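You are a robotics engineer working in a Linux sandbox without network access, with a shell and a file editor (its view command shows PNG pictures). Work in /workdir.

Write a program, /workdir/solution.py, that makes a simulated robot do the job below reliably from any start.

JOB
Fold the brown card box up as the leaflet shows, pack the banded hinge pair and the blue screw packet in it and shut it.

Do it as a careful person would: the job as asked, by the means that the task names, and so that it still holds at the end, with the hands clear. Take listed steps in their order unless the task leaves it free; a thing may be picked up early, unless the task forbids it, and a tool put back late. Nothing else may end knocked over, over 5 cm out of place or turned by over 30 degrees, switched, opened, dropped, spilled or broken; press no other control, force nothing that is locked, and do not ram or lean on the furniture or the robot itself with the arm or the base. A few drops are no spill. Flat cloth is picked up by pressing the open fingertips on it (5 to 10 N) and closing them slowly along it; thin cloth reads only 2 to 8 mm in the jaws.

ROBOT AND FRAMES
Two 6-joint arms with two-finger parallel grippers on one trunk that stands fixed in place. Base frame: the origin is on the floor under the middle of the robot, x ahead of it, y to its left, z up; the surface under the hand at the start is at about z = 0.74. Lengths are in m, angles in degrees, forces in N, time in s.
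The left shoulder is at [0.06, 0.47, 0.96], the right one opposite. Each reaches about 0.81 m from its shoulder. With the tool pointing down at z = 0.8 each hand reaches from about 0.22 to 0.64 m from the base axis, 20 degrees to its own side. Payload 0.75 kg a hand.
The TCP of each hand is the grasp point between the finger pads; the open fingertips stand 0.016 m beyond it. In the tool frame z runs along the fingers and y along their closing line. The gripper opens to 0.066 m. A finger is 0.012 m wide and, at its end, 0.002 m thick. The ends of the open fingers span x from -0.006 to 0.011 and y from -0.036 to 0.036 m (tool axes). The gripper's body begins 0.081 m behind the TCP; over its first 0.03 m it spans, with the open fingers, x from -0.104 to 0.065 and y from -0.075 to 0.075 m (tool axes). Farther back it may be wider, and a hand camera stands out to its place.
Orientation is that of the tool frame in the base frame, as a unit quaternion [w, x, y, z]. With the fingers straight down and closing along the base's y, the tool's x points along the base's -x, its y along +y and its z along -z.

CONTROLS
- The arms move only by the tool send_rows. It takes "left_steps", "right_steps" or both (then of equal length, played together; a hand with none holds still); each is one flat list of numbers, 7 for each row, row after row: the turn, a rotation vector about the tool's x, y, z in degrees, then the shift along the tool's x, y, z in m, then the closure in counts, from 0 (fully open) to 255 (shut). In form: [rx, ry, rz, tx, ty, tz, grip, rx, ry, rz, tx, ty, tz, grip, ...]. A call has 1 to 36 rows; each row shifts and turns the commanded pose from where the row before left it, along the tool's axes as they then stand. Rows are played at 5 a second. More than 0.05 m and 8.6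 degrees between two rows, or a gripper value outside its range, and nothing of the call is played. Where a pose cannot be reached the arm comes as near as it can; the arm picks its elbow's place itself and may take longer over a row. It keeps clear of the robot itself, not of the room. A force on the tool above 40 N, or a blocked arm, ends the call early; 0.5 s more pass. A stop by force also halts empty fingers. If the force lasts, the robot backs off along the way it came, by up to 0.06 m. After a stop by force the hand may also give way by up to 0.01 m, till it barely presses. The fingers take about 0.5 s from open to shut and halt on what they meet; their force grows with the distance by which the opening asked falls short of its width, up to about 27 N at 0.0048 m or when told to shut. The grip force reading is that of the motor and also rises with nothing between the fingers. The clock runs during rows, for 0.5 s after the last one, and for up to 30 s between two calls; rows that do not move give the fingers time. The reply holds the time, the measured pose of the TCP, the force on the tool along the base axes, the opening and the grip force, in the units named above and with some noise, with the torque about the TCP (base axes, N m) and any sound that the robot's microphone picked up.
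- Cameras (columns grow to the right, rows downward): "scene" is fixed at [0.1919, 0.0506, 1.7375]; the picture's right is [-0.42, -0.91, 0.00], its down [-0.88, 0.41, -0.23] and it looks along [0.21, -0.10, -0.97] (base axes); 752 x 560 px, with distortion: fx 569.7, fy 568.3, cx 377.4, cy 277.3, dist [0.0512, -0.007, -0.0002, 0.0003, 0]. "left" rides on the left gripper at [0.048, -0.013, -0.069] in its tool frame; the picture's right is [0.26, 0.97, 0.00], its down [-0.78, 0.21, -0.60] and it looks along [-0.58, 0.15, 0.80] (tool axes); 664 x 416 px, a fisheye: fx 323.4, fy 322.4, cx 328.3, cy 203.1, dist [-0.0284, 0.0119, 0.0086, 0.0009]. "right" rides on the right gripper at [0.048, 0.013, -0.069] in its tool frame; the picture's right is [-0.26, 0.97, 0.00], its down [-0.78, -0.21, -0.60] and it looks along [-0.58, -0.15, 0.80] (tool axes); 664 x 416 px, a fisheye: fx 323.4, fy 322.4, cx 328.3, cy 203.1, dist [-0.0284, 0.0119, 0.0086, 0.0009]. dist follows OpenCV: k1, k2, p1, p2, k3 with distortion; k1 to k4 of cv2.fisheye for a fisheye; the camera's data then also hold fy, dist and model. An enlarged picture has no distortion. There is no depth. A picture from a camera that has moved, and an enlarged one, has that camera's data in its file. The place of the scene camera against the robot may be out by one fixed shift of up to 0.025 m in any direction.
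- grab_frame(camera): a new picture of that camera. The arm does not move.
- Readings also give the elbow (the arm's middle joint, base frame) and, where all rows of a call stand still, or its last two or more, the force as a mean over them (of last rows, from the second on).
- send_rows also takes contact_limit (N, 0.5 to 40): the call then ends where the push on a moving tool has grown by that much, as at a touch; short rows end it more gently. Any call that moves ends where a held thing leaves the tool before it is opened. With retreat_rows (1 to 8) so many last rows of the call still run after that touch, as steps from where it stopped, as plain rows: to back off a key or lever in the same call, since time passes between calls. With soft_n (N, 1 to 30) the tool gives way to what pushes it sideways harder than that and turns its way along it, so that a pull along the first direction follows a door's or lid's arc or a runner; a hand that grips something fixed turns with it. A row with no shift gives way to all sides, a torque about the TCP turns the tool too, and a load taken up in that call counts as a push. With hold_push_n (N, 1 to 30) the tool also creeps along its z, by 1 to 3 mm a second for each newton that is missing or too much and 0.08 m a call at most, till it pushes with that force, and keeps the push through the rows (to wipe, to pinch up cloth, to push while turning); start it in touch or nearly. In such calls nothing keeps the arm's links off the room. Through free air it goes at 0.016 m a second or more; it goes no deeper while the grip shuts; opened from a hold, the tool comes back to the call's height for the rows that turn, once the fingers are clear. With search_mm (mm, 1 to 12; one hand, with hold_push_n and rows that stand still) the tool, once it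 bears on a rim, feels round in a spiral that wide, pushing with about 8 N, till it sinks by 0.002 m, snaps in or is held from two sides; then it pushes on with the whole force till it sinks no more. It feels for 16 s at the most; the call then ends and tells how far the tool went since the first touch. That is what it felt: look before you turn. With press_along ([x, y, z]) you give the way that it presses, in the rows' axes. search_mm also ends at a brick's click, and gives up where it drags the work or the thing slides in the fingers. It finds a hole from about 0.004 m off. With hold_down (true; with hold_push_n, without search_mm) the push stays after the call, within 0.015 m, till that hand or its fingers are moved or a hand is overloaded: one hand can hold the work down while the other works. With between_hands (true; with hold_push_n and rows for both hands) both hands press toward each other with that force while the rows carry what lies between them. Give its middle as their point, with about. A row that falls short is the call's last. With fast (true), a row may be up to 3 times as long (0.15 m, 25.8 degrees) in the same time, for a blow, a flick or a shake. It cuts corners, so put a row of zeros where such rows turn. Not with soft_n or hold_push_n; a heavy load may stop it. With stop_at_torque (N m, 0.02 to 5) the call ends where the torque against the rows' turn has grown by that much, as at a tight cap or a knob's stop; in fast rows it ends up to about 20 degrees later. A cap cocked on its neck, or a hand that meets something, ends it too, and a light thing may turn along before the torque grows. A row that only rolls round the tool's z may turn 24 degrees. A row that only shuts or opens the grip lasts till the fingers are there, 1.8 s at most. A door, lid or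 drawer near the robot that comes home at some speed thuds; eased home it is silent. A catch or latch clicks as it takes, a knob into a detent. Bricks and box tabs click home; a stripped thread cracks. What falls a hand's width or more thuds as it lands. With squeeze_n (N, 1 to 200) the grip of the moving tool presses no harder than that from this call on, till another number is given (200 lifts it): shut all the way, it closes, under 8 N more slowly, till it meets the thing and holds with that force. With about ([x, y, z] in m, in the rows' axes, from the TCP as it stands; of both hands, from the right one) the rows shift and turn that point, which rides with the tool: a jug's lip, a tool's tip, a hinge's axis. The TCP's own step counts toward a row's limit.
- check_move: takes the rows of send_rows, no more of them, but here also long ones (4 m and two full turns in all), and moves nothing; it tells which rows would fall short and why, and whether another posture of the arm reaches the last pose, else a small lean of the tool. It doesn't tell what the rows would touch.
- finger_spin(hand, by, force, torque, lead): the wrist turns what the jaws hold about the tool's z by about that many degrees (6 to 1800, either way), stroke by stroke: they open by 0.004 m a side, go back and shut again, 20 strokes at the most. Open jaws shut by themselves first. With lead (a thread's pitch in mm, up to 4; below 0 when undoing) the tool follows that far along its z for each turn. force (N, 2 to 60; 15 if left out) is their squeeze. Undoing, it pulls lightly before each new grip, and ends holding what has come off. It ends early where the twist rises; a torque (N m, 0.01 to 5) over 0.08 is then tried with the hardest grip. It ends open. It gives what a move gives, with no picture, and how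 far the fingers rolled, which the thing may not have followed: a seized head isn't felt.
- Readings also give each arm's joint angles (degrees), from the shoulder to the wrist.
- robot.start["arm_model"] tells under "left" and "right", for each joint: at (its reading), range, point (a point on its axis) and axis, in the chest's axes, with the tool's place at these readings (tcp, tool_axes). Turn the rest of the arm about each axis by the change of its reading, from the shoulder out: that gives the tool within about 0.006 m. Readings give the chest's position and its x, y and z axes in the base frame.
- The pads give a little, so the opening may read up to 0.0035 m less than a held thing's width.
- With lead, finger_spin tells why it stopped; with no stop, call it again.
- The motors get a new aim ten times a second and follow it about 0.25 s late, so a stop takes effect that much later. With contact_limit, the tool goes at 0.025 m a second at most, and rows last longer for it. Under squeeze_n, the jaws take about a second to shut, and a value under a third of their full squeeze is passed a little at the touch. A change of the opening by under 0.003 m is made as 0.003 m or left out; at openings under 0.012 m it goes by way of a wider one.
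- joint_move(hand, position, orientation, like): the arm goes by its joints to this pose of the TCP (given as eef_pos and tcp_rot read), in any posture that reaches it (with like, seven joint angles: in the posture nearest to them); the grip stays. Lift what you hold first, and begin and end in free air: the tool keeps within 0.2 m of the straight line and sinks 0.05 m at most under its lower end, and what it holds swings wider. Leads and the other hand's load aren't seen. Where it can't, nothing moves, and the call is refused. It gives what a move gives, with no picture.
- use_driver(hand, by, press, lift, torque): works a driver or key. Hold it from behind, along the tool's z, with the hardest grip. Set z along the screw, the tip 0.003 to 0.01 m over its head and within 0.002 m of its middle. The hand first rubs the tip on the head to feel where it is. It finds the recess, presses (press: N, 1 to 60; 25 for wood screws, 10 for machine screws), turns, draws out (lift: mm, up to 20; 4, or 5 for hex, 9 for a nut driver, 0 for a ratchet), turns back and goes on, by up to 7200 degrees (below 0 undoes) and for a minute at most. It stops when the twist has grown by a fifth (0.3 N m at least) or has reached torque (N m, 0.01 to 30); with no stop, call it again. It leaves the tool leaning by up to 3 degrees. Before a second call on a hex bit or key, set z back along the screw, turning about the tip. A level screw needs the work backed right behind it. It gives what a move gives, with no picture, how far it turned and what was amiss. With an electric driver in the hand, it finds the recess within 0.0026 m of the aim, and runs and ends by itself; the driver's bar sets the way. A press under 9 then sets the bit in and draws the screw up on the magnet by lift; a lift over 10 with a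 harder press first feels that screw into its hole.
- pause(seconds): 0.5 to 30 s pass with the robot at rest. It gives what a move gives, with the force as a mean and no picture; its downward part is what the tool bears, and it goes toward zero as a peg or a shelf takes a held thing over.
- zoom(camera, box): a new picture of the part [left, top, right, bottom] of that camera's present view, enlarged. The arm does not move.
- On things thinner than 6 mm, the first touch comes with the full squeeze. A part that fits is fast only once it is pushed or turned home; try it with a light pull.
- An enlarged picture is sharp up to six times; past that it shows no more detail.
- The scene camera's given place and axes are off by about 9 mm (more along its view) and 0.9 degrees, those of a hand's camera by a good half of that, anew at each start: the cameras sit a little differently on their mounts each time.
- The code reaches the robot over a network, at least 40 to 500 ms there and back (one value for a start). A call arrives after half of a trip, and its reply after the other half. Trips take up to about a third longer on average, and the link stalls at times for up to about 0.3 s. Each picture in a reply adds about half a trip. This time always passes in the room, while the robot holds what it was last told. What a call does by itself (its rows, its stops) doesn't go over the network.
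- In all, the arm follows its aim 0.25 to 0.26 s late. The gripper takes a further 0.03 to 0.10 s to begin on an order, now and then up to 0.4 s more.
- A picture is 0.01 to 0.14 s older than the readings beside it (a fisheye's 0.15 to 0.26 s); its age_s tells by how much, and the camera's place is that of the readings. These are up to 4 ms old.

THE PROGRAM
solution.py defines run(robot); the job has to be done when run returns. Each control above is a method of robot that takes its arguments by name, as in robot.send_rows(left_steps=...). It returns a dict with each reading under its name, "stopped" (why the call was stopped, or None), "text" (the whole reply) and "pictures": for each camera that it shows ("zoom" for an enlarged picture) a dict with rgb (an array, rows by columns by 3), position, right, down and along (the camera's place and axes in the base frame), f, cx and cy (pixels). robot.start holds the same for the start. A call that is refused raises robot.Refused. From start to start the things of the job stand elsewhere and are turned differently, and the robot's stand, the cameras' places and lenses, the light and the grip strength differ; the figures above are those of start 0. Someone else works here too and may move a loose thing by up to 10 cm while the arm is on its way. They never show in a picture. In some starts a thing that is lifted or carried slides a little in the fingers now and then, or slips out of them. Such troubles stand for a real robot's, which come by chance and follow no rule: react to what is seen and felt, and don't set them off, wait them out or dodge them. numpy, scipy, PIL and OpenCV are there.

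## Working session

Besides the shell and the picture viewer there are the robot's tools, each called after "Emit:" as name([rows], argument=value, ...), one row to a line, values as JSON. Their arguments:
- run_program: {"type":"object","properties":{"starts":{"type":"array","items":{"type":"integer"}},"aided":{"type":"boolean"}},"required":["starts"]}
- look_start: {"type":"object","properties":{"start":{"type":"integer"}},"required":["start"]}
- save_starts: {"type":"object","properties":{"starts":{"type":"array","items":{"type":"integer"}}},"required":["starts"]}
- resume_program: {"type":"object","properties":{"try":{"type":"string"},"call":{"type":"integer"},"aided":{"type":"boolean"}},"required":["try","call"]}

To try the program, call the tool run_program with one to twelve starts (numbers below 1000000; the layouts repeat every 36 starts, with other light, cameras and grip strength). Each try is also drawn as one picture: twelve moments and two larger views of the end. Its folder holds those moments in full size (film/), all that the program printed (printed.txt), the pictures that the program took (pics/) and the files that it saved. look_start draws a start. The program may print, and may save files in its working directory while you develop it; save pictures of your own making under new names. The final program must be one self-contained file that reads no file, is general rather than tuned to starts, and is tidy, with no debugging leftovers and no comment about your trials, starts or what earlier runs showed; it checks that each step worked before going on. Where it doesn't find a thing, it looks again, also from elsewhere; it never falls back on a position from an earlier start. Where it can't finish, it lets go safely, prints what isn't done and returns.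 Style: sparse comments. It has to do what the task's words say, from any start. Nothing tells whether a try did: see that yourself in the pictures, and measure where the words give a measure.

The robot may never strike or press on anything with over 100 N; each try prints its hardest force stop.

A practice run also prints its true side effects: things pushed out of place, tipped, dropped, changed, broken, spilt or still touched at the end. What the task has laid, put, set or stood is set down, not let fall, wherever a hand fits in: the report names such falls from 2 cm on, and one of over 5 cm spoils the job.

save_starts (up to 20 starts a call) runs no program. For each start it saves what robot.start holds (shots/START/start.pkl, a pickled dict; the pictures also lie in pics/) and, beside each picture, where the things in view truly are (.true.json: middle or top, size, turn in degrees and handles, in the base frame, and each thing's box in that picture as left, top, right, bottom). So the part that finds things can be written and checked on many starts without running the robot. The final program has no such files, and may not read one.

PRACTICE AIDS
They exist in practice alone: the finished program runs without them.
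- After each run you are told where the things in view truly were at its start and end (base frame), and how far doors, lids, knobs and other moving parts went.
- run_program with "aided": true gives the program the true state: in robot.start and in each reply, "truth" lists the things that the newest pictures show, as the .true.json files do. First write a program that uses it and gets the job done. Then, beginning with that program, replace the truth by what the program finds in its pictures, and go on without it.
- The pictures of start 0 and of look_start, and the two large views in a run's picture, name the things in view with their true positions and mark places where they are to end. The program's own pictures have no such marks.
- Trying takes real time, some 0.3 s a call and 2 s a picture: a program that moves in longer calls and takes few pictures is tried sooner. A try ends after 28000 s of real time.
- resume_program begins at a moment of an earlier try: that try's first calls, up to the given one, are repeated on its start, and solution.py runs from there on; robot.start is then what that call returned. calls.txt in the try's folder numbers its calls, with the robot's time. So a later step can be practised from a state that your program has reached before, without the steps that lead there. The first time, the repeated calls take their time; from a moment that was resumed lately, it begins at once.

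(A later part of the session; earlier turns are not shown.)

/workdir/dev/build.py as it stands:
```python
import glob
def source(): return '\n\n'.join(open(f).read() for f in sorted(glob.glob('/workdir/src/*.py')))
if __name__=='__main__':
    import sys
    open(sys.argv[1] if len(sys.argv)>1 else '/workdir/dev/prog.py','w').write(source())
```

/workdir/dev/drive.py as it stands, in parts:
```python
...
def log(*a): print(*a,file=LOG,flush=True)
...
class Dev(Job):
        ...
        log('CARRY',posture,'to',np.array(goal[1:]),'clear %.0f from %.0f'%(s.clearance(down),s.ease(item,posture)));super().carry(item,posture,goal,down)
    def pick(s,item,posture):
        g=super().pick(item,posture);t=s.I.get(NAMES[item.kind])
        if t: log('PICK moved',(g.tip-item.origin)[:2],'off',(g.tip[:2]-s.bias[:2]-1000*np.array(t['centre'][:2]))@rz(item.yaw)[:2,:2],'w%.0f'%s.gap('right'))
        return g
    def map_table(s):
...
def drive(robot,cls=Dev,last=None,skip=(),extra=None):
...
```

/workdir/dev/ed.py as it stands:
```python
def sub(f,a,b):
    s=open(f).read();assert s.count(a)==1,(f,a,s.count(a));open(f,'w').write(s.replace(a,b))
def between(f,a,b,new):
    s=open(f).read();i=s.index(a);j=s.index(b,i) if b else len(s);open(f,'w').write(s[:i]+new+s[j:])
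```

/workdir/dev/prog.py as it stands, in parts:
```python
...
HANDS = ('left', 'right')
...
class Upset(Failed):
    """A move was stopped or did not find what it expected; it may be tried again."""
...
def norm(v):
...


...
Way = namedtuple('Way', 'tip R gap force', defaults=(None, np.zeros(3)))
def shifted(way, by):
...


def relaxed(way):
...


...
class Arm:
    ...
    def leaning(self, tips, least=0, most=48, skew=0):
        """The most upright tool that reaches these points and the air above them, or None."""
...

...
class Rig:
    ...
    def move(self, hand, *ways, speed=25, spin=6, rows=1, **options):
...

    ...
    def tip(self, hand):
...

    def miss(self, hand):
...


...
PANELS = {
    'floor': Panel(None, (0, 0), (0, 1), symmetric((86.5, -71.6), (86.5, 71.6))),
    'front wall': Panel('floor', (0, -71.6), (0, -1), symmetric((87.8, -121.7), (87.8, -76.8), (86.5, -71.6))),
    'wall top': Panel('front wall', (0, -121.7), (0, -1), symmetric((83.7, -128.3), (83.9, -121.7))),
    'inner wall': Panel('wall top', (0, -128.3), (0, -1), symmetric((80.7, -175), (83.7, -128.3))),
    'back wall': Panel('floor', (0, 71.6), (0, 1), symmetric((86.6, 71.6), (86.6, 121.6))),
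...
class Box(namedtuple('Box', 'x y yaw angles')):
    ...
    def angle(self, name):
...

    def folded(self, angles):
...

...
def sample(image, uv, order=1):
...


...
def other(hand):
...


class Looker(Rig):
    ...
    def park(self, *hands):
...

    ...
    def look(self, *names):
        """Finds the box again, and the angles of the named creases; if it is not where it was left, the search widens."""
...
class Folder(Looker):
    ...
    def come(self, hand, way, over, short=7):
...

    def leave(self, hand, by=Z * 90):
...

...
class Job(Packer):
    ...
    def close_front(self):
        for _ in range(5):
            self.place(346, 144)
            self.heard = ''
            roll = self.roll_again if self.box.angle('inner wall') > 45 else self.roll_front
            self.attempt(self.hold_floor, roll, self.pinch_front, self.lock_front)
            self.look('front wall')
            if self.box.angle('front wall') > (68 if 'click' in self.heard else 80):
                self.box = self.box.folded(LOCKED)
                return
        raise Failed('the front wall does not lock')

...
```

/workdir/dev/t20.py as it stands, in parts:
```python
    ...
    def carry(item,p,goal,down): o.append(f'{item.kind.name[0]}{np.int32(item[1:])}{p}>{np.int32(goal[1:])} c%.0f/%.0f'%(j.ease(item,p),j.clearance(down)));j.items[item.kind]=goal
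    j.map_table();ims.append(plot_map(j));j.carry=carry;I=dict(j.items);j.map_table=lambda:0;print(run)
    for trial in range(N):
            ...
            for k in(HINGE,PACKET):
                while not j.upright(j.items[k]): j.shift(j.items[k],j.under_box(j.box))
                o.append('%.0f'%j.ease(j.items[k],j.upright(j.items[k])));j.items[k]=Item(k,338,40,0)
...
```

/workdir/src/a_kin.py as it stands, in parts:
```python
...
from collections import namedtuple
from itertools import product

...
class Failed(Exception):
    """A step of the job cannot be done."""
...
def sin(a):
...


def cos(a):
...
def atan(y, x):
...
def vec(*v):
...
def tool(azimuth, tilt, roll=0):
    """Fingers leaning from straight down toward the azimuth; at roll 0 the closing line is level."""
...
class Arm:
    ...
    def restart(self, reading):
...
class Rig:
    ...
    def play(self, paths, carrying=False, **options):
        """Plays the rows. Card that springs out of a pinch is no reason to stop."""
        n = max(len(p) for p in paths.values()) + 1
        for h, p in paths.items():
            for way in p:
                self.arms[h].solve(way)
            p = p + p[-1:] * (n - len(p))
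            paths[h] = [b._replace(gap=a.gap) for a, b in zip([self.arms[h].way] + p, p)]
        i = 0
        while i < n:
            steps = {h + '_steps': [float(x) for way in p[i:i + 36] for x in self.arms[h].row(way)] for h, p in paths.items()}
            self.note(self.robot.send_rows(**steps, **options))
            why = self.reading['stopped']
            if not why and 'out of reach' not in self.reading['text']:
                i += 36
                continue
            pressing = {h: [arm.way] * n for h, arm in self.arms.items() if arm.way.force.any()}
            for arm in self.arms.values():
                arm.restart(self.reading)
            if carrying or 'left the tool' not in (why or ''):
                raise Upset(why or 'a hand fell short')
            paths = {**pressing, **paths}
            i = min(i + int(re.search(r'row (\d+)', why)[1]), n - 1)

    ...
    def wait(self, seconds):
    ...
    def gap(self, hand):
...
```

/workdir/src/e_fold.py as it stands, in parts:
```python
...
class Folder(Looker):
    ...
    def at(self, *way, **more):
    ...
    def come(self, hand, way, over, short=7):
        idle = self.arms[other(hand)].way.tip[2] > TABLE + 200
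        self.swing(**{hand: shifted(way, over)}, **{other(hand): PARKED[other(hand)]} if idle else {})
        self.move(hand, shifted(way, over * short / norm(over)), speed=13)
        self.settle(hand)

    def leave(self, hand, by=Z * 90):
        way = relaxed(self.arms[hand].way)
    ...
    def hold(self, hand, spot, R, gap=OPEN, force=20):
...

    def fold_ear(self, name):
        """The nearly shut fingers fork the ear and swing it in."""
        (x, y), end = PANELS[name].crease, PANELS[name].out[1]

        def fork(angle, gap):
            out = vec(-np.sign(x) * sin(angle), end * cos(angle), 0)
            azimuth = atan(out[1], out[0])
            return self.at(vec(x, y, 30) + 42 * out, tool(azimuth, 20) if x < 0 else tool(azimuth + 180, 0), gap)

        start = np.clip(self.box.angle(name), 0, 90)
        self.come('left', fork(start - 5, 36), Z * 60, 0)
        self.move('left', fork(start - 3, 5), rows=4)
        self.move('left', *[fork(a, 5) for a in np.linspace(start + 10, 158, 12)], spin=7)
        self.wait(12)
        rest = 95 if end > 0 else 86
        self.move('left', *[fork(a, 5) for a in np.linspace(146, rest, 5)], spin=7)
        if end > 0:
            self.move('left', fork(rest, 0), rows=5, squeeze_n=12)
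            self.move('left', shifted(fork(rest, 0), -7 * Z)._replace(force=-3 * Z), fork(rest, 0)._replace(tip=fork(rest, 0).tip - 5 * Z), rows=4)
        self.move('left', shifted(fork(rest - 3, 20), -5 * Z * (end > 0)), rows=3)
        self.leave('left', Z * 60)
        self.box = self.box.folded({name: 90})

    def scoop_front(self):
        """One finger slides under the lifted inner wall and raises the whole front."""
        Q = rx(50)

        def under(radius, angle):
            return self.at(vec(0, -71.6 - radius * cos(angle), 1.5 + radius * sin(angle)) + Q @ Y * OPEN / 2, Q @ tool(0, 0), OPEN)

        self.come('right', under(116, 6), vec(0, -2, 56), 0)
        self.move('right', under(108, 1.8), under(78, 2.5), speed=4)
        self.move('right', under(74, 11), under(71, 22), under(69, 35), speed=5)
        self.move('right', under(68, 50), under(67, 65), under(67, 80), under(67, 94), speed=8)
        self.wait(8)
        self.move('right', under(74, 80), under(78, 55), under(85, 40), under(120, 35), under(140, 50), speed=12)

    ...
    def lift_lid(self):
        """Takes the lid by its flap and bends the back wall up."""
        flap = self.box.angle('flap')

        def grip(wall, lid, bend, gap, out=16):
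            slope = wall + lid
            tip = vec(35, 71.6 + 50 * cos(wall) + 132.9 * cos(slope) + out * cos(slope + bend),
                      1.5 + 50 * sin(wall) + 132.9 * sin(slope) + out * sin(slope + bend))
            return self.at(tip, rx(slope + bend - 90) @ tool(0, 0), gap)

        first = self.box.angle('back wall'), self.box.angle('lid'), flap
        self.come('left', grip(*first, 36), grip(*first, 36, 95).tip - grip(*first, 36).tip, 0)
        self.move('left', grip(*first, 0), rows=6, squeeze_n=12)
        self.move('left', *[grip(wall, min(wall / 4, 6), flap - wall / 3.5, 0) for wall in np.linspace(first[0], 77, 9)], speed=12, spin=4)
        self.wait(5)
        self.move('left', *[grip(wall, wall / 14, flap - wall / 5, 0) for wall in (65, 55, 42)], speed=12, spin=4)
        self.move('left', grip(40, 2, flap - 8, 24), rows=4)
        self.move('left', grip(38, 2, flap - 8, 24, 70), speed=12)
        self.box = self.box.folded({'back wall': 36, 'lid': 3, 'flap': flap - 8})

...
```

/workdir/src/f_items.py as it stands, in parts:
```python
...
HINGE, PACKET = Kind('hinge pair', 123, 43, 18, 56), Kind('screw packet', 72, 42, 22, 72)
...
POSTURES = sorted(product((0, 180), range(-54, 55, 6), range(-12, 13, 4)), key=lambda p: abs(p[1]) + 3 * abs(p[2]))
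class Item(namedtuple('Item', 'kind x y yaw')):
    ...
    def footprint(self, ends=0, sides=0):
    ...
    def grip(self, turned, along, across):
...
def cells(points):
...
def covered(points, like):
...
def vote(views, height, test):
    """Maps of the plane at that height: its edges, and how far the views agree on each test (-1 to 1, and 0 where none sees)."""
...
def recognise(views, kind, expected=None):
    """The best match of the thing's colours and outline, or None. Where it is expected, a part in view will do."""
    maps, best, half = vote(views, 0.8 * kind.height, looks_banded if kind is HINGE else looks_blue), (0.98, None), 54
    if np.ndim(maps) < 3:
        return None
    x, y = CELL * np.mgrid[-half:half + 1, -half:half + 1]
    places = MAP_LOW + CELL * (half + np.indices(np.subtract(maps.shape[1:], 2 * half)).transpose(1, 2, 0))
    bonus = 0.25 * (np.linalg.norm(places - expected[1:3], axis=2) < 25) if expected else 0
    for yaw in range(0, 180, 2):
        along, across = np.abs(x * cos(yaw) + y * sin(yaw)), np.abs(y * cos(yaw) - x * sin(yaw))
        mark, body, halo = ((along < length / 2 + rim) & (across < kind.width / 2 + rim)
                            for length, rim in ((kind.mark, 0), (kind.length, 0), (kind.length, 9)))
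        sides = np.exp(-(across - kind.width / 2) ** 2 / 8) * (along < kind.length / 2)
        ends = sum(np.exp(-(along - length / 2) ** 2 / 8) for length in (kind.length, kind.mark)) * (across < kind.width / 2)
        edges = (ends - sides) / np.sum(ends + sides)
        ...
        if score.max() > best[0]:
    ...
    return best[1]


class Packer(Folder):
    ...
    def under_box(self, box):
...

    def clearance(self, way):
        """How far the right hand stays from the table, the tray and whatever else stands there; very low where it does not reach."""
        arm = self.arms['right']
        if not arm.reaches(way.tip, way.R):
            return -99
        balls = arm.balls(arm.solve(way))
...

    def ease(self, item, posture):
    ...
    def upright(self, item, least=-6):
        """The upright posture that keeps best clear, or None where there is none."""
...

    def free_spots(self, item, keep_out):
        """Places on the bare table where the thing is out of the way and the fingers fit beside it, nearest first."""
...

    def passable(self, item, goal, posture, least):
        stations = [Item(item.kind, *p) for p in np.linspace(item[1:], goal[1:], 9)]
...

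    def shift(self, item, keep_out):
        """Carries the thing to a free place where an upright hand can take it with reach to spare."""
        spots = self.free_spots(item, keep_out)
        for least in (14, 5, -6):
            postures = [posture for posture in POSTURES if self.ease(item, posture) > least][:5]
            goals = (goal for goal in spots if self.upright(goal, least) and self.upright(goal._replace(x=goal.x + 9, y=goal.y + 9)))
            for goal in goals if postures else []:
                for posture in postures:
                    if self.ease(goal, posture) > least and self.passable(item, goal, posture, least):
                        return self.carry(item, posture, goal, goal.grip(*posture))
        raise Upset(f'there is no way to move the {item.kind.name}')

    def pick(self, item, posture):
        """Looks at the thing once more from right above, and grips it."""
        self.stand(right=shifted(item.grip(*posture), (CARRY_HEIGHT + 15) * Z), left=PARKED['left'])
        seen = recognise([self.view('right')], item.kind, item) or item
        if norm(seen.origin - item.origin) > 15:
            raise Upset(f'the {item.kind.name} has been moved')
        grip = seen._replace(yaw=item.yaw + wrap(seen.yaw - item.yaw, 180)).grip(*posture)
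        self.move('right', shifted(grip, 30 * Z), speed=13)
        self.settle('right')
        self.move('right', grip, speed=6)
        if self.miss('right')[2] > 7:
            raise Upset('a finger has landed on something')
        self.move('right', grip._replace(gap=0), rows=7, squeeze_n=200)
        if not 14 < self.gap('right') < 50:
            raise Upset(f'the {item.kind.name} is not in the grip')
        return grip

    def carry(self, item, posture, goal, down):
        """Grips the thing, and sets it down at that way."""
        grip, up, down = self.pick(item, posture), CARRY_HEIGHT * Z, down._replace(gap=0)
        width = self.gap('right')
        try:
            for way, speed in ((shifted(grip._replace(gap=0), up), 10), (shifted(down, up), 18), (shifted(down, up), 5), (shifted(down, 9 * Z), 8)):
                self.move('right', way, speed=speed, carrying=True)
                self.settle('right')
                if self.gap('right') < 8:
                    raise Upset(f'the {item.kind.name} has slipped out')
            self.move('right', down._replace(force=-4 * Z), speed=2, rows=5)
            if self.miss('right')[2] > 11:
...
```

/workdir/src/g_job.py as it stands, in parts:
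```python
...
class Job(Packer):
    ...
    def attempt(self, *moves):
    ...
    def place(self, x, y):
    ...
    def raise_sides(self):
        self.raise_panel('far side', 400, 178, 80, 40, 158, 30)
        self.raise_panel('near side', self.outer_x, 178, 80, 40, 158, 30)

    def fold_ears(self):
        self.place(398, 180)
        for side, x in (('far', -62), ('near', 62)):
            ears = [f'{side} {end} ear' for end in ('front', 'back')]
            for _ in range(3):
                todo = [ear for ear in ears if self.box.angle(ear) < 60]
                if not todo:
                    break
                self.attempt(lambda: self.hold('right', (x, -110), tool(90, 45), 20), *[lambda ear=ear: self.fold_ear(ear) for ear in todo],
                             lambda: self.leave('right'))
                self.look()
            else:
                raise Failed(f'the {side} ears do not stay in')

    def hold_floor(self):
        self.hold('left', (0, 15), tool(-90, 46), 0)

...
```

```bash
cd /workdir; python - <<'E'
import sys;sys.path.insert(0,'dev')
from ed import *
f='src/f_items.py'
sub(f,"    maps, best, half = vote(views, 0.8 * kind.height, looks_banded if kind is HINGE else looks_blue), (0.98, None), 54\n","""    maps = vote(views, 0.8 * kind.height, looks_banded if kind is HINGE else looks_blue)
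    best, half = (0.98 if len(views) == 1 else 0.7, None), 54
""")
E
python dev/build.py; cd dev; python t20.py 1 057_start0 057_start1 057_start11 057_start13 057_start26 057_start31 053_start12 053_start19 053_start27 053_start3 053_start24 057_start5
```

```text
057_start0
   | 35 32 0s
057_start1
   | 35 s[ 599 -180   56](0, -12, 0)>[ 548 -184   56] c34/34 35 3s
057_start11
   h[372 -26 106](180, 0, 0)>[372 -88 181] c22/21 | 21 FAILED there is no way to move the screw packet 6s
057_start13
   s[327 -45 156](0, 0, 0)>[324 -88 171] c35/35 | h[ 534 -102  168](0, 12, 0)>[ 516 -128  168] c34/34 35 25 6s
057_start26
   h[378 -62 172](0, 0, 0)>[380 -96 172] c35/29 | 29 11 3s
057_start31
   h[515 -86  54](0, -6, 0)>[ 516 -128   54] c35/35 s[381 -59 100](0, 6, 0)>[ 556 -216  145] c27/27 | 35 21 7s
053_start12
   | 27 FAILED there is no way to move the screw packet 3s
053_start19
   h[425 -17   8](0, 0, 0)>[428 -96   8] c35/27 | 27 s[ 551 -137    4](0, 0, 8)>[ 500 -112   34] c17/17 24 6s
053_start27
   h[360 -12 120](0, 0, 0)>[276 -88 180] c35/22 s[513 -74  28](0, -6, 4)>[ 556 -184   58] c22/11 | 21 12 21s
053_start3
   | 35 s[ 638 -113   42](0, -30, 0)>[ 540 -168   42] c24/24 35 3s
053_start24
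   | 34 s[ 587 -176  170](0, 6, 0)>[ 556 -192  170] c35/35 35 3s
057_start5
   | 35 s[ 597 -149  168](0, 18, 0)>[ 556 -184  168] c32/32 35 3s
```

```bash
cd /workdir; python - <<'E'
import sys;sys.path.insert(0,'dev')
from ed import *
f='src/f_items.py'
sub(f,'''    def clearance(self, way):
        """How far the right hand stays from the table, the tray and whatever else stands there; very low where it does not reach."""
        arm = self.arms['right']
''','''    def clearance(self, way, hand='right'):
        """How far the hand stays from the table, the tray and whatever else stands there; very low where it does not reach."""
        arm = self.arms[hand]
''')
between(f,"    def free_spots(","    def passable",'''    def free_table(self, item):
        rest = self.items[PACKET if item.kind is HINGE else HINGE]
        return self.bare & (1 - covered(rest.footprint(6, 17), self.bare)) & (1 - self.under_box(self.box))

    def free_spots(self, item, keep_out, turns):
        """Places on the bare table where the thing is out of the way and the fingers fit beside it, nearest first."""
        free = self.free_table(item)
        goals = [Item(item.kind, x, y, item.yaw + a) for x, y, a in product(range(268, 620, 8), range(-400, 60, 8), turns)]
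        goals.sort(key=lambda goal: norm(goal.origin - item.origin) + abs(goal.yaw - item.yaw) / 2)
        return [goal for goal in goals if sample(free, cells(goal.footprint(6, 17)), 0).all()
                and not sample(keep_out, cells(goal.footprint(8, 20)), 0).any()]

    def handy(self, item, least, postures=POSTURES[:2]):
        """Whether the thing could be gripped there, with reach to spare."""
        farther = item._replace(x=item.x + 9, y=item.y + 9)
        return any(self.ease(item, posture) > least and self.ease(farther, posture) > -99 for posture in postures)

''')
between(f,"    def shift(","    def pick(",'''    def shift(self, item, keep_out):
        """Carries the thing to a free place where an upright hand can take it."""
        spots = self.free_spots(item, keep_out, range(-90, 91, 15))
        for least in (14, 5, -6):
            postures = [posture for posture in POSTURES if self.ease(item, posture) > (least if any(posture[1:]) < 1 else max(least, 5))][:5]
            for goal in (goal for goal in spots if postures and self.handy(goal, least)):
                for posture in postures:
                    if self.ease(goal, posture) > least and self.passable(item, goal, posture, least):
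                        return self.carry(item, posture, goal, goal.grip(*posture))
        self.draw_near(item)

    def pressing_ways(self, hand, item, goal):
        """Ways that press on the thing's top, as upright as the reach allows, and keep clear all the way to the goal; or None."""
        arm, tips = self.arms[hand], np.linspace(item.origin, goal.origin, 7) + item.kind.height * Z
        for skew in (0, -15, 15, -30, 30, -45):
            tools = [arm.leaning([tip], 0, 57, skew) for tip in tips]
            if all(R is not None for R in tools):
                ways = [Way(tip + 6 * norm(R[:2, 2]) * Z, R, 16, -(8 if item.kind is PACKET else 20) * Z) for tip, R in zip(tips, tools)]
                if all(self.clearance(way, hand) > 5 for way in ways):
                    return ways

    def draw_near(self, item):
        """Where no grip reaches, a hand presses on the thing and draws it to where one does."""
        goals, free = self.free_spots(item, self.under_box(self.box), [0]), self.free_table(item)
        for postures, hand in product((POSTURES[:2], POSTURES[:50]), HANDS[::-1]):
            for goal in goals if self.pressing_ways(hand, item, item) else []:
                line = cells(np.linspace(item.footprint(), goal.footprint(), 12).reshape(-1, 3))
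                if norm(goal.origin - item.origin) > 25 and np.mean(sample(free, line, 0)) > 0.98 and self.handy(goal, 8, postures):
                    ways = self.pressing_ways(hand, item, goal)
                    if ways:
                        return self.drag(hand, goal, ways)
        raise Upset(f'there is no way to move the {item.kind.name}')

    def drag(self, hand, goal, ways):
        self.park(other(hand))
        self.come(hand, relaxed(ways[0]), Z * 90)
        self.move(hand, relaxed(ways[0]), ways[0], speed=3, rows=3)
        if self.miss(hand)[2] < -7:
            raise Upset(f'the {goal.kind.name} is not under the fingers')
        self.move(hand, *ways[1:], speed=7, spin=3)
        self.move(hand, shifted(ways[-1], -np.clip(self.miss(hand), -20, 20) * (1, 1, 0)), rows=4)
        self.items[goal.kind] = goal
        self.leave(hand)
        self.park(hand)

''')
sub(f,"(least if any(posture[1:]) < 1 else max(least, 5))]","least]")
d='dev/drive.py'
sub(d,"    def pick(s,item,posture):","""    def drag(s,h,goal,W):
        a,b=W[0],W[-1]
        log('DRAG to',np.array(goal[1:]),'tool z',a.R[:,2],'clear %.0f %.0f'%(s.clearance(a,h),s.clearance(b,h)),h);super().drag(h,goal,W)
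    def pick(s,item,posture):""")
sub('dev/t20.py',"    j.map_table();ims","""    def drag(h,goal,W): o.append(f'DRAG {h}{np.int32(W[0].tip[:2])}>{np.int32(goal[1:])} z{W[0].R[2,2]:.1f} c%.0f/%.0f'%(j.clearance(W[0],h),j.clearance(W[-1],h)));j.items[goal.kind]=goal
    j.drag=drag;j.map_table();ims""")
sub('dev/t20.py',"                while not j.upright(j.items[k]): j.shift(j.items[k],j.under_box(j.box))","""                for _ in range(5):
                    if not j.upright(j.items[k]): j.shift(j.items[k],j.under_box(j.box))""")
E
python dev/build.py; cd dev; time python t20.py 9 057_start11 057_start13 057_start26 057_start31 053_start12 053_start19 053_start27 053_start3 2>&1 | cut -c1-330
```

```text
Still running in the background as job /tmp/bash_jobs.1000/ec4bf827992c (pid 10396).
```

```bash
cd /workdir; cat dev/t24.py; awk '/## raise_sides/,/## fold_front/' runs/057_start0/log.txt | cut -c1-150 | grep -v -E "come|leave|look/st" | head -90
```

```text
from off2 import *
import re
for d in sorted(glob.glob(f'/workdir/runs/{sys.argv[1]}*')):
    run=d.split('/')[-1];L=[l for l in open(d+'/log.txt') if re.match(r'\d+ ',l)];T=tape(run);A={};print(run);last=0;prev=''
    for l in L:
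        n=int(l.split()[0])
        for i in range(last,n+1): b=true_box(T[i][2]);A.update(b.angles if b else {})
        last=n;tag=l.split()[1]
        if A.get('far side',0)>70 and ('look' in tag or 'press_over' in tag or 'roll_front/sw' in tag or (len(sys.argv)>2 and 'fold_ear' in tag)):
            print('  ',n,tag[:9],'t%d'%T[n][2]['t'],'%.0f %.0f |'%(A['far side'],A['near side']),*['%.0f'%A[f'{s} {e} ear'] for s in('far','near') for e in('front','back')],end=';' if len(sys.argv)<3 else '\n')
        if 'roll_front' in tag: break
    print()
## raise_sides 53 t140
54 hold/sw |l e[-2,-2,-4] F[-2,2,1] w0/21 |r e[-1,-1,-1] F[4,2,1] w66/0 @420,78,34.5
55 hold/mo |l e[1,2,0] F[0,-2,2] w0/22 @420,78,34.4
56 hold/mo |l e[1,1,0] F[4,-2,7] w0/22 @420,78,34.4
57 hold/sw |r e[1,0,-2] F[-5,-6,0] w0/21 @420,78,34.4
58 hold/mo |r e[-2,-1,1] F[2,0,1] w0/21 @420,78,34.4
59 hold/mo |r e[1,1,0] F[4,5,16] w0/21 @420,78,34.4
60 tow/to |l e[-2,0,0] F[0,-1,10] w0/21 |r e[15,-12,1] F[3,-10,13] w0/21 @408,163,7.8
61 tow/to |l e[-1,4,0] F[1,2,14] w0/21 |r e[16,-12,1] F[3,-6,12] w0/21 @401,171,3.4
62 swivel/mo |r e[1,-1,0] F[-1,-1,-3] w0/21 @400,171,3.3
63 swivel/mo |l e[3,3,2] F[0,0,-3] w0/21 @400,171,3.3
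LOOK 67 t174 [-0.5 -0.8 -0.4]  agree 0.93
68 lift_edge/sw |l e[1,1,0] F[-5,4,1] w60/0 |r e[2,1,0] F[3,2,1] w66/0 @400,171,3.3
69 lift_edge/mo |l e[0,-1,2] F[1,-1,0] w60/0 @400,171,3.3
70 lift_edge/mo |l e[-1,0,-1] F[2,-3,22] w60/0 @400,171,3.3
71 lift_edge/mo |l e[-2,0,-1] F[8,-5,18] w61/2 @400,171,3.3
72 lift_edge/mo |l e[-3,1,-1] F[12,-8,16] w60/0 @400,171,3.3
73 lift_edge/mo |l e[-1,1,-1] F[8,-3,18] w57/7 @399,172,3.6
74 lift_edge/mo |l e[-5,4,-3] F[7,-3,16] w47/7 fs44 @393,172,4.7
75 let_go/mo |l e[0,3,1] F[1,1,12] w45/0 fs16 @392,172,4.5
76 let_go/mo |l e[0,3,1] F[0,2,16] w64/0 fs12 @393,172,4.5
77 let_go/mo |l e[1,0,-1] F[-5,3,2] w66/0 fs15 @393,171,4.3
78 let_go/mo |l e[1,-1,-1] F[-1,0,-2] w66/0 @393,171,4.3
LOOK 82 t203 [-0.3 -0.7 -0.4]  agree 0.91
83 close_in/sw |l e[1,0,0] F[-3,3,1] w66/0 |r e[1,-3,2] F[3,1,0] w66/0 @393,171,4.3
84 close_in/mo |l e[0,0,-2] F[0,-1,2] w66/0 @393,171,4.3
85 close_in/mo |l e[1,0,-1] F[5,-4,-1] w66/0 @390,171,4.2
86 close_in/mo |l e[0,0,-1] F[9,-5,18] w65/0 @389,171,4.1
88 stroke/mo |l e[0,4,-1] F[2,2,14] w48/0 fs61 @380,172,5.1 !row 19 (left hand): SLIP
89 let_go/mo |l e[3,4,1] F[4,1,12] w48/0 @380,172,5.3
90 let_go/mo |l e[0,3,0] F[2,1,10] w64/0 fs31 @378,172,4.9
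91 let_go/mo |l e[2,-1,0] F[-5,3,1] w66/0 @378,171,4.7
92 let_go/mo |l e[0,-1,0] F[0,0,-2] w66/0 @378,171,4.7
LOOK 96 t237 [-0.7 -0.9 -0.4] fs31-1  agree 0.89
97 close_in/sw |l e[3,3,3] F[-5,4,1] w66/0 |r e[0,-3,3] F[3,1,0] w66/0 @378,171,4.7
98 close_in/mo |l e[-3,-2,1] F[2,-1,2] w66/0 @378,171,4.7
99 close_in/mo |l e[2,0,0] F[5,-3,-2] w66/0 @378,171,4.7
100 close_in/mo |l e[0,1,-1] F[5,-2,19] w66/0 @376,171,4.7
101 stroke/mo |l e[1,3,-2] F[5,0,18] w41/0 fs90 @371,172,4.9
102 let_go/mo |l e[4,4,1] F[4,4,13] w40/0 @370,172,4.7
103 let_go/mo |l e[2,3,0] F[4,-1,10] w64/0 fs48 @368,171,4.7
104 let_go/mo |l e[2,0,-1] F[-4,2,2] w66/0 @369,170,4.3
105 let_go/mo |l e[4,1,-1] F[1,0,-3] w66/0 @369,170,4.3
LOOK 109 t267 [-0.9 -0.9 -0.2] fs48-0  agree 0.90
110 close_in/sw |l e[-1,1,3] F[-4,4,1] w66/0 |r e[2,1,-2] F[3,1,1] w66/0 @369,170,4.3
111 close_in/mo |l e[-1,-1,0] F[1,-1,1] w66/0 @369,170,4.3
112 close_in/mo |l e[1,0,-1] F[5,-3,-2] w62/0 @368,171,4.5
113 close_in/mo |l e[0,0,-1] F[5,-3,19] w62/0 @368,171,4.5
114 stroke/mo |l e[1,1,1] F[2,-1,20] w26/0 fs122 @367,171,4.9
115 let_go/mo |l e[0,1,0] F[-1,2,18] w26/0 @367,171,4.9
116 let_go/mo |l e[1,1,0] F[3,-2,12] w64/0 fs66 @367,172,4.9
117 let_go/mo |l e[2,-1,0] F[-4,2,1] w66/0 @366,172,4.7
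118 let_go/mo |l e[4,0,-2] F[0,1,-2] w66/0 @366,172,4.7
LOOK 122 t296 [-0.3 -1.3 -0.4] fs66+0  agree 0.90
123 close_in/sw |l e[-2,2,2] F[-4,3,0] w66/0 |r e[-4,-2,-2] F[2,2,-1] w66/0 @366,172,4.7
124 close_in/mo |l e[-3,0,-2] F[-2,0,1] w66/0 @366,172,4.7
125 close_in/mo |l e[1,0,1] F[3,-3,-2] w63/0 @366,172,4.7
126 close_in/mo |l e[-1,2,0] F[6,-4,18] w62/0 @365,172,4.7
127 press_over/mo |l e[4,2,5] F[0,1,19] w20/7 fbe-12 fs143 ffe-12 @363,173,5.1
129 press_over/mo |l e[2,-1,1] F[0,1,-2] w66/0 fbe-30 fs92 ffe-30 @361,172,4.9
LOOK 133 t353 [-0.8 -1.3 -0.6] fs92-0 ffe-30+30 fbe-30+30  agree 0.74
134 hold/sw |l e[0,0,5] F[-2,2,1] w0/21 |r e[-2,-3,-1] F[3,1,1] w66/0 @361,172,4.9
135 hold/mo |l e[-3,-2,-2] F[0,0,1] w0/21 @361,172,4.9
136 hold/mo |l e[1,0,0] F[4,-2,9] w0/21 @362,172,4.5
137 hold/sw |r e[-5,4,3] F[-3,-6,-1] w0/19 @362,172,4.4
138 hold/mo |r e[1,-1,-4] F[0,1,1] w0/20 @362,172,4.5
139 hold/mo |r e[1,-1,1] F[1,2,14] w0/19 @362,172,4.5
140 tow/to |l e[-6,1,0] F[-6,0,16] w0/21 |r e[-9,-1,1] F[-9,-8,14] w0/20 @404,179,-0.4
141 tow/to |l e[-4,3,0] F[-6,3,14] w0/21 |r e[-10,0,1] F[-4,2,20] w0/19 @413,181,-0.4
142 swivel/mo |r e[3,0,0] F[1,1,-1] w0/20 @413,181,-0.4
143 swivel/mo |l e[1,1,-1] F[-1,0,-3] w0/22 @413,181,-0.5
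LOOK 147 t382 [-0.  -0.9 -0.1] ffe-30+30 fbe-30+30  agree 0.84
148 lift_edge/sw |l e[-2,-3,1] F[0,-1,2] w60/0 |r e[1,0,1] F[1,1,2] w66/0 @413,181,-0.5
149 lift_edge/mo |l e[0,0,2] F[1,-1,2] w60/0 @413,181,-0.5
150 lift_edge/mo |l e[-1,1,-2] F[5,-7,22] w59/0 @413,181,-0.5
151 lift_edge/mo |l e[-1,2,-2] F[5,-9,16] w59/0 @413,181,-0.5
152 lift_edge/mo |l e[-2,2,-1] F[1,-4,20] w60/1 @413,181,-0.5
153 lift_edge/mo |l e[-2,4,-1] F[-3,-2,15] w52/7 @412,182,-0.4
154 lift_edge/mo |l e[-1,2,-1] F[-10,1,18] w47/7 ns45 @415,181,0.0
155 let_go/mo |l e[0,1,1] F[-6,1,10] w46/7 @418,180,0.4
156 let_go/mo |l e[3,0,0] F[5,-2,10] w65/0 ns20 @420,180,0.6
157 let_go/mo |l e[1,2,0] F[2,-3,-2] w66/0 @419,180,0.7
158 let_go/mo |l e[3,0,0] F[0,1,-2] w66/0 @419,180,0.7
LOOK 162 t412 [-0.4 -0.7 -0.5] ffe-30+30 fbe-30+30  agree 0.84
163 close_in/sw |l e[1,1,0] F[0,0,1] w66/0 |r e[-1,-1,2] F[3,1,1] w66/0 @419,180,0.7
164 close_in/mo |l e[-1,1,1] F[0,0,1] w66/0 @419,180,0.7
165 close_in/mo |l e[0,-3,0] F[-3,3,1] w66/0 @421,180,0.9
166 close_in/mo |l e[1,-3,0] F[2,-5,14] w66/0 @421,180,0.9
167 stroke/mo |l e[-3,-1,0] F[-6,1,18] w50/4 ns73 @421,182,0.9
169 let_go/mo |l e[-1,-2,0] F[1,-4,4] w48/0 ns62 @431,182,1.1 !row 3 (left hand): SLIP
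```

```bash
cd /workdir; cat /tmp/bash_jobs.1000/ec4bf827992c/stdout; for r in runs/053_* runs/057_*; do echo -n "$r "; grep -E "press_over" $r/log.txt | head -4 | grep -oE "\b(fs|ns|ffe|fbe|nfe|nbe)-?[0-9]+" | tr '\n' ' '; echo; done
```

```text
runs/053_start11 fbe-12 fs140 ffe-12 fbe-2 fs78 ffe-2 fbe-16 fs144 ffe-16 fbe-14 fs88 ffe-14 
runs/053_start12 fbe-18 ffe-17 fs145 fs89 nbe-11 ns142 nfe-11 ns87 
runs/053_start19 fbe-12 fs143 ffe-12 fbe-17 fs89 ffe-16 ns144 nbe-16 nfe-16 ns88 nbe-13 nfe-13 
runs/053_start24 fbe-13 fs143 ffe-12 fs88 ns130 ns74 
runs/053_start27 fs142 fbe-10 ffe-10 fs89 fbe-14 ffe-14 ns142 nbe-10 nfe-10 ns87 nbe-14 nfe-13 
runs/053_start3 ffe-23 fbe-23 fs145 ffe-12 fbe-12 fs87 nfe-18 ns144 nbe-18 nfe-12 ns86 nbe-12 
runs/053_start5 
runs/053_start8 fbe-9 fs141 ffe-9 fbe-12 fs87 ffe-12 nbe-16 ns142 nfe-16 nbe-9 ns86 nfe-9 
runs/057_start0 fbe-12 fs143 ffe-12 fbe-30 fs92 ffe-30 nbe-11 ns142 nfe-11 nbe-9 ns86 
runs/057_start1 ffe-19 fbe-19 fs145 ffe-34 fbe-34 fs93 ns143 nfe-12 nbe-12 ns93 nfe-32 nbe-32 
runs/057_start11 fbe-16 fs144 ffe-16 fbe-22 fs90 ffe-22 nbe-15 ns144 nfe-15 nbe-27 ns91 nfe-27 
runs/057_start13 fbe-16 fs144 ffe-16 fbe-30 fs92 ffe-30 nfe-19 nbe-19 ns146 nfe-34 nbe-34 ns93 
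runs/057_start26 ffe-11 fs142 fbe-11 fs86 ns138 nbe-6 nfe-6 ns82 nbe-0 nfe-0 
runs/057_start31 fs142 fbe-11 ffe-11 fs91 fbe-22 ffe-22 ns143 nbe-12 nfe-11 ns89 nbe-16 nfe-16 
runs/057_start5 fbe-15 ffe-15 fs144 fbe-32 ffe-32 fs92 nbe-14 nfe-14 ns144 nbe-28 nfe-28 ns91 
runs/057_start8 fbe-12 fs142 ffe-12 fbe-14 fs89 nbe-7 ns139 nfe-7 nbe-4 ns85 nfe-4 
```

```bash
cd /workdir; awk '/## fold_ears/,/## fold_front/' runs/057_start26/log.txt | cut -c1-150 | grep -E "ear|LOOK|hold" | head -44; awk '/## fold_ears/,/## fold_front/' runs/057_start5/log.txt | cut -c1-170 | head -30
```

```text
## fold_ears 301 t778
302 hold/sw |l e[-2,1,0] F[-2,2,0] w64/0 |r e[1,4,-2] F[3,2,0] w66/0 @460,177,1.3
303 hold/mo |l e[-1,1,-2] F[0,0,2] w64/0 @460,177,1.3
304 hold/mo |l e[1,0,-1] F[4,-3,13] w64/0 @460,177,1.1
LOOK 311 t800 [ 0.3 -0.5  0.5]  agree 0.85
312 hold/sw |r e[1,-4,0] F[0,1,2] w20/0 |l e[0,1,0] F[3,1,2] w66/0 @401,181,-1.4
313 hold/mo |r e[1,4,1] F[-2,-4,2] w20/0 @401,181,-1.4
314 hold/mo |r e[-1,-1,1] F[6,10,18] w20/0 @401,179,-1.4
316 fold_ear/sw |l e[2,-1,2] F[-7,6,-1] w36/0 @400,178,-1.6
317 fold_ear/mo |l e[-1,0,-1] F[2,0,1] w36/0 @400,178,-1.6
318 fold_ear/mo |l e[-1,1,1] F[4,-3,-2] w6/0 ffe-3 @400,177,-1.6
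319 fold_ear/mo |l e[0,0,2] F[-5,2,1] w6/0 ffe155 fs81 @400,177,-1.6
321 fold_ear/mo |l e[0,2,1] F[-2,2,0] w6/0 ffe93 @400,177,-1.6
322 fold_ear/mo |l e[0,1,1] F[-4,4,1] w20/0 @400,177,-1.6
323 fold_ear/mo |l e[0,-1,0] F[-1,0,-2] w20/0 @400,177,-1.6
324 fold_ear/sw |l e[-1,1,0] F[5,-2,-1] w36/0 @400,177,-1.5
325 fold_ear/mo |l e[1,2,1] F[1,-1,1] w36/0 @399,177,-1.5
326 fold_ear/mo |l e[1,1,-1] F[2,-1,-2] w7/0 fbe-2 @399,177,-1.5
327 fold_ear/mo |l e[2,0,0] F[-4,3,1] w7/0 fbe153 @399,176,-1.5
329 fold_ear/mo |l e[0,0,-2] F[5,-4,-2] w6/0 fbe92 @397,177,-0.4
330 fold_ear/mo |l e[0,-1,-2] F[4,-4,0] w2/13 @397,178,-0.4
331 fold_ear/mo |l e[-2,-1,0] F[2,-4,0] w2/14 fs87 @397,178,-0.4
332 fold_ear/mo |l e[-1,0,0] F[4,-2,-2] w20/0 @397,178,-0.4
333 fold_ear/mo |l e[2,0,0] F[0,0,-2] w20/0 @397,178,-0.4
LOOK 338 t899 [ 0.1 -0.7 -0.4]  agree 0.94
339 hold/sw |r e[1,-2,-2] F[-4,-3,2] w20/0 |l e[-1,1,0] F[3,1,0] w65/0 @397,178,-0.6
340 hold/mo |r e[1,0,0] F[-4,-3,2] w20/0 @397,178,-0.6
341 hold/mo |r e[-1,0,0] F[8,9,18] w20/0 @397,177,-0.6
342 fold_ear/sw |l e[-1,-2,1] F[-2,3,1] w36/0 @396,177,-0.6
343 fold_ear/mo |l e[0,3,-1] F[0,-1,1] w36/0 @396,177,-0.6
344 fold_ear/mo |l e[0,1,-1] F[2,-1,-2] w10/0 @396,177,-0.6
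345 fold_ear/mo |l e[2,0,0] F[-2,4,0] w5/2 ns85 nfe150 @396,176,-0.4
347 fold_ear/mo |l e[1,0,-1] F[2,-4,-4] w4/0 ns82 nfe88 @396,176,-0.6
348 fold_ear/mo |l e[1,0,0] F[2,-3,-2] w20/0 @396,176,-0.6
349 fold_ear/mo |l e[2,-1,0] F[0,0,-2] w20/0 @396,176,-0.6
350 fold_ear/sw |l e[0,0,-1] F[2,-3,-1] w36/0 @396,176,-0.6
351 fold_ear/mo |l e[0,0,1] F[1,1,1] w36/0 @396,176,-0.6
352 fold_ear/mo |l e[0,1,-2] F[1,0,2] w7/0 nbe3 @396,176,-0.6
353 fold_ear/mo |l e[3,-1,-1] F[-3,1,1] w5/1 ns80 nbe153 @399,178,-2.2
355 fold_ear/mo |l e[2,-2,0] F[-2,2,2] w5/0 nbe98 @399,178,-2.2
356 fold_ear/mo |l e[3,0,0] F[-3,5,3] w2/14 nbe96 @398,177,-2.0
357 fold_ear/mo |l e[3,0,1] F[4,-2,-2] w2/13 ns84 @397,177,-1.4
358 fold_ear/mo |l e[4,-2,2] F[-2,2,1] w20/0 nbe91 @397,177,-1.4
359 fold_ear/mo |l e[2,-1,0] F[2,0,-2] w20/0 @397,177,-1.4
## fold_ears 283 t692
284 hold/sw |l e[2,1,3] F[-4,4,1] w66/0 |r e[0,0,1] F[3,2,2] w66/0 @413,182,0.2
285 hold/mo |l e[0,2,-1] F[1,0,2] w66/0 @413,182,0.2
286 hold/mo |l e[0,-2,2] F[2,0,15] w66/0 @413,182,0.0
287 tow/to |l e[3,1,2] F[3,1,8] w66/0 @395,185,-0.4
288 tow/to |l e[6,1,2] F[8,-2,14] w66/0 @395,185,-0.5
289 slide/mo |l e[-1,-3,1] F[0,0,-2] w66/0 @392,184,-0.4
290 look/st |l e[0,-4,0] F[5,1,-1] w66/0 |r e[-1,2,-1] F[-4,-4,-1] w66/0 @392,184,-0.3
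LOOK 293 t710 [ 0.5  0.6 -0.2] ffe-32+32 fbe-32+32 nfe-28+28 nbe-28+28  agree 0.72
294 hold/sw |r e[3,0,0] F[1,0,2] w20/0 |l e[-2,2,0] F[3,0,1] w66/0 @392,184,-0.4
295 hold/mo |r e[-2,0,0] F[-2,-4,2] w20/0 @392,184,-0.4
296 hold/mo |r e[0,0,1] F[6,10,16] w20/0 @393,185,-0.4
298 fold_ear/sw |l e[2,1,0] F[0,0,1] w36/0 @393,184,-0.6
299 fold_ear/mo |l e[0,-1,0] F[1,0,2] w36/0 ffe-26 @393,184,-0.6
300 fold_ear/mo |l e[-1,-1,-2] F[7,-7,-2] w7/0 ffe-6 @392,184,-0.6
301 fold_ear/mo |l e[0,-2,-1] F[0,1,3] w4/1 ffe155 fs83 @392,183,-0.4
303 fold_ear/mo |l e[0,-1,0] F[-5,5,1] w4/0 ffe87 @392,183,-0.6
304 fold_ear/mo |l e[-1,-1,0] F[-4,3,1] w20/0 @392,183,-0.6
305 fold_ear/mo |l e[0,-1,-2] F[0,0,-3] w20/0 @392,183,-0.6
306 fold_ear/sw |l e[0,1,-4] F[5,-2,-1] w36/0 @392,183,-0.7
307 fold_ear/mo |l e[8,-2,15] F[2,2,15] w36/0 fs74 @392,183,-0.6
308 fold_ear/mo |l e[13,1,13] F[9,2,20] w9/4 fbe-15 @392,183,-0.5
309 fold_ear/mo |l e[0,0,0] F[3,-1,4] w5/0 fbe50 fs92 @397,179,-2.7 !row 14 (left hand): the force on the tool passed its limit at 40 N (the readings are from after the s
ATTEMPT stopped in row 14 (left hand): the force on the tool passed its limit at 40 N (the readings are from after the stop); the commanded pose is now the measured one
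310 back_out/mo |l e[-1,-2,0] F[0,-1,0] w17/0 fbe47 wt2 fw-3 @396,181,-2.4
311 back_out/mo |l e[-5,-1,-7] F[-2,-2,-5] w17/0 fs82 @394,183,-1.1
312 back_out/mo |l e[-6,-2,-10] F[-1,-1,-8] w17/0 fbe42 iw3 fs65 ns94 @390,185,-0.5
313 back_out/mo |r e[1,5,12] F[-1,-2,6] w32/0 wt4 @393,186,0.1
314 back_out/mo |r e[0,1,-3] F[1,2,-4] w32/0 fbe25 iw1 wt1 fs54 ns90 @397,160,9.3
315 back_out/mo |r e[1,0,-1] F[0,0,-2] w32/0 fbe18 @405,152,15.8
```

```bash
cd /workdir; python - <<'E'
import sys;sys.path.insert(0,'dev')
from ed import *
f='src/e_fold.py'
sub(f,"""short / norm(over)), speed=13)
""","""short / norm(over)), speed=13)
        if self.miss(hand) @ over > 10 * norm(over):
            raise Upset(f'the {hand} hand has landed on something')
""")
between(f,"    def fold_ear(","    def scoop_front",'''    def fold_ear(self, name, start):
        """The fingers fork the ear from wide open about that angle, and swing it in; a pinch tells whether it has come along."""
        (x, y), end = PANELS[name].crease, PANELS[name].out[1]

        def fork(angle, gap, radius=42):
            out = vec(-np.sign(x) * sin(angle), end * cos(angle), 0)
            azimuth = atan(out[1], out[0])
            return self.at(vec(x, y, 30) + radius * out, tool(azimuth, 20) if x < 0 else tool(azimuth + 180, 0), gap)

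        self.come('left', fork(start, 58, 37), Z * 60, 0)
        self.move('left', fork(start + 4, 5), rows=6)
        self.move('left', *[fork(a, 5) for a in np.linspace(start + 16, 158, 13)], spin=7)
        self.wait(12)
        rest = 95 if end > 0 else 86
        self.move('left', *[fork(a, 5) for a in np.linspace(146, rest, 5)], spin=7)
        self.move('left', fork(rest, 0), rows=6, squeeze_n=12)
        if self.gap('left') < 1:
            raise Upset(f'the {name} is not between the fingers')
        if end > 0:
            self.move('left', shifted(fork(rest, 0), -7 * Z)._replace(force=-3 * Z), shifted(fork(rest, 0), -5 * Z), rows=4)
        self.move('left', shifted(fork(rest - 3, 20), -5 * Z * (end > 0)), rows=3)
        self.leave('left', Z * 60)
        self.box = self.box.folded({name: 90})

''')
g='src/g_job.py'
between(g,"    def fold_ears(","    def hold_floor",'''    def fold_ears(self):
        """Pressing a side over leaves its ears bent back a little; one that is missed is sought farther in."""
        for side, x in (('far', -62), ('near', 62)):
            todo = {f'{side} {end} ear': cycle((-15, -15, 45, 85)) for end in ('front', 'back')}
            for _ in range(6):
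                self.place(398, 180)
                self.attempt(lambda: self.hold('right', (x, -110), tool(90, 45), 20),
                             *[lambda ear=ear: self.fold_ear(ear, next(todo[ear])) for ear in todo], lambda: self.leave('right'))
                self.look()
                todo = {ear: starts for ear, starts in todo.items() if not self.box.angle(ear)}
                if not todo:
                    break
            else:
                raise Failed(f'the {side} ears do not stay in')

''')
s=open(g).read().replace("40, 158, 30","40, 154, 30");open(g,'w').write(s)
sub('src/a_kin.py',"import product","import cycle, product")
E
python dev/build.py; awk '/## raise_lid/,/## pack/' runs/057_start1/log.txt | cut -c1-190 | head -40;  cat /tmp/bash_jobs.1000/ec4bf827992c/stdout
```

```text
## raise_lid 530 t1474
531 hold/sw |l e[0,-1,0] F[-5,4,1] w66/0 |r e[0,-2,2] F[4,2,1] w66/0 @380,64,-4.5
532 hold/mo |l e[1,0,0] F[0,-1,1] w66/0 @380,64,-4.5
533 hold/mo |l e[0,1,-1] F[2,-2,14] w66/0 @380,64,-4.5
534 tow/to |l e[5,5,-1] F[7,-2,12] w66/0 @343,63,-8.2
535 tow/to |l e[8,10,-1] F[3,4,13] w66/0 @340,62,-8.4
536 slide/mo |l e[0,1,-1] F[0,0,-2] w66/0 @334,59,-8.7
537 look/st |l e[-1,0,-1] F[3,0,1] w66/0 |r e[0,1,0] F[-3,-3,-1] w66/0 @334,59,-9.0
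LOOK 540 t1495 [-1.6 -0.1 -0.3] flap64+19 fbe-33+123 nfe-61+151 nbe-27+117  agree 0.72
541 square_tray/sw |r e[-1,0,-2] F[-3,-6,-1] w36/0 |l e[-2,0,-1] F[3,1,0] w66/0 @334,59,-8.7
542 square_tray/mo |r e[0,1,0] F[0,1,1] w36/0 @334,59,-8.7
543 square_tray/mo |r e[0,-1,0] F[3,6,-2] w8/20 nfe-65 @333,57,-8.9
544 tow/to |r e[1,0,0] F[-4,-5,1] w8/20 @334,57,-0.2
545 tow/to |r e[2,-1,-1] F[2,3,2] w8/20 @334,57,-0.4
546 release/mo |r e[0,-1,0] F[-1,-2,-1] w34/0 nfe-62 @333,58,-0.7
547 release/mo |r e[1,1,2] F[0,-2,-3] w34/0 @333,58,-0.7
548 look/st |l e[1,1,1] F[-3,0,-1] w66/0 |r e[-1,0,2] F[4,3,1] w66/0 @333,58,-1.0
LOOK 551 t1522 [-1.  0. -0.] flap64+19 fbe-33+123 nfe-62+152 nbe-27+117  agree 0.81
552 hold/sw |r e[-1,-1,-3] F[-2,-7,0] w0/14 |l e[-3,-1,0] F[3,1,1] w66/0 @333,58,-0.7
553 hold/mo |r e[-1,-1,-1] F[-1,-2,2] w0/15 @333,58,-0.7
554 hold/mo |r e[0,1,-1] F[4,9,17] w0/15 @333,58,-0.7
555 lift_lid/sw |l e[1,2,0] F[-3,2,1] w36/0 @333,57,-0.7
556 lift_lid/mo |l e[0,-1,-1] F[1,1,2] w36/0 @333,57,-0.7
557 lift_lid/mo |l e[0,0,0] F[2,-1,0] w2/12 flap82 @333,57,-0.7
558 lift_lid/mo |l e[0,0,0] F[-6,9,-2] w2/12 flap60 nw114 lid12 bw70 @333,56,-0.7 !left hand out of reach, approached as far as the arm can: row 27 (row 27: joint 5 at its end (1 is at the s
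ATTEMPT a hand fell short
559 back_out/mo |l e[0,0,0] F[-4,8,-1] w14/0 flap65 nw105 lid9 bw67 @333,56,-0.7
560 back_out/mo |r e[-1,0,0] F[1,2,18] w10/0 flap67 nw103 @333,54,-0.9
561 back_out/mo |r e[-6,-16,-37] F[2,7,-2] w12/0 nw99 lid-1 bw23 @322,33,-1.8
562 back_out/mo |r e[-4,-12,-36] F[0,-1,-3] w12/0 @322,33,-1.8
563 look/st |l e[2,-1,-1] F[4,0,1] w66/0 |r e[-2,-4,-17] F[2,3,-1] w66/0 flap65 @322,33,-2.0
LOOK 566 t1563 [-0.9  1.4 -0. ] bw23-0 flap65+18 fbe-33+123 nfe-61+151 nbe-27+117  agree 0.72
567 hold/sw |r e[0,0,0] F[-2,-6,0] w0/15 |l e[0,0,0] F[3,0,2] w66/0 @322,33,-1.8
568 hold/mo |r e[-2,-3,-3] F[-1,-3,2] w0/15 @322,33,-1.8
569 hold/mo |r e[0,1,-1] F[3,7,18] w0/14 @322,33,-1.8
570 lift_lid/sw |l e[1,-1,-2] F[-3,3,0] w36/0 @322,32,-1.8
571 lift_lid/mo |l e[0,1,1] F[0,-1,2] w36/0 @322,32,-2.0
572 lift_lid/mo |l e[-2,-1,-1] F[-1,0,0] w2/20 flap82 @322,32,-1.6
ATTEMPT the left hand cannot reach its work
573 back_out/mo |l e[-1,-1,-1] F[-1,1,1] w14/0 flap72 @322,32,-1.4
```

```bash
cd /workdir; python - <<'E'
import sys;sys.path.insert(0,'dev')
from ed import *
sub('src/e_fold.py','''        """Takes the lid by its flap and bends the back wall up."""
        flap = self.box.angle('flap')''','''        """Takes the lid by its flap and bends the back wall up."""
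        flap = min(self.box.angle('flap'), 66)''')
sub('src/a_kin.py','''            for arm in self.arms.values():
                arm.restart(self.reading)''','''            for h in HANDS if why else paths:
                self.arms[h].restart(self.reading)''')
E
sleep 120; cat /tmp/bash_jobs.1000/ec4bf827992c/stdout; ps aux | grep t20 | head -3
```

```text
057_start11
   h[372 -26 106](180, 0, 0)>[372 -88 181] c22/21 | 21 DRAG right[585 -57]>[452 -64  92] z-0.9 c6/8 10 6s
   moved s[632  -5  92] h[372 -26 106](180, 0, 0)>[372 -88 181] c22/21 | 21 FAILED there is no way to move the screw packet 5s
057_start13
   s[327 -45 156](0, 0, 0)>[324 -88 171] c35/35 | h[ 534 -102  168](0, 12, 0)>[ 516 -128  168] c34/34 35 25 5s
057_start26
   h[378 -62 172](0, 0, 0)>[380 -96 172] c35/29 | 29 11 2s
057_start31
   h[515 -86  54](0, -6, 0)>[ 516 -128   54] c35/35 s[381 -59 100](0, 6, 0)>[ 556 -216  145] c27/27 | 35 21 6s
053_start12
   | 27 DRAG left[605  37]>[484 -88  88] z-0.7 c20/12 35 4s
053_start19
   h[425 -17   8](0, 0, 0)>[428 -96   8] c35/27 | 27 s[ 551 -137    4](0, 0, 8)>[ 500 -112   34] c17/17 24 5s
053_start27
   h[360 -12 120](0, 0, 0)>[284 -88 180] c35/14 s[513 -74  28](0, -6, 4)>[ 556 -184   58] c22/11 | 13 12 20s
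053_start3
   | 35 s[ 638 -113   42](0, -30, 0)>[ 540 -168   42] c24/24 35 4s
agent    10684  0.0  0.0   4320  2668 ?        S    04:12   0:00 grep t20
```

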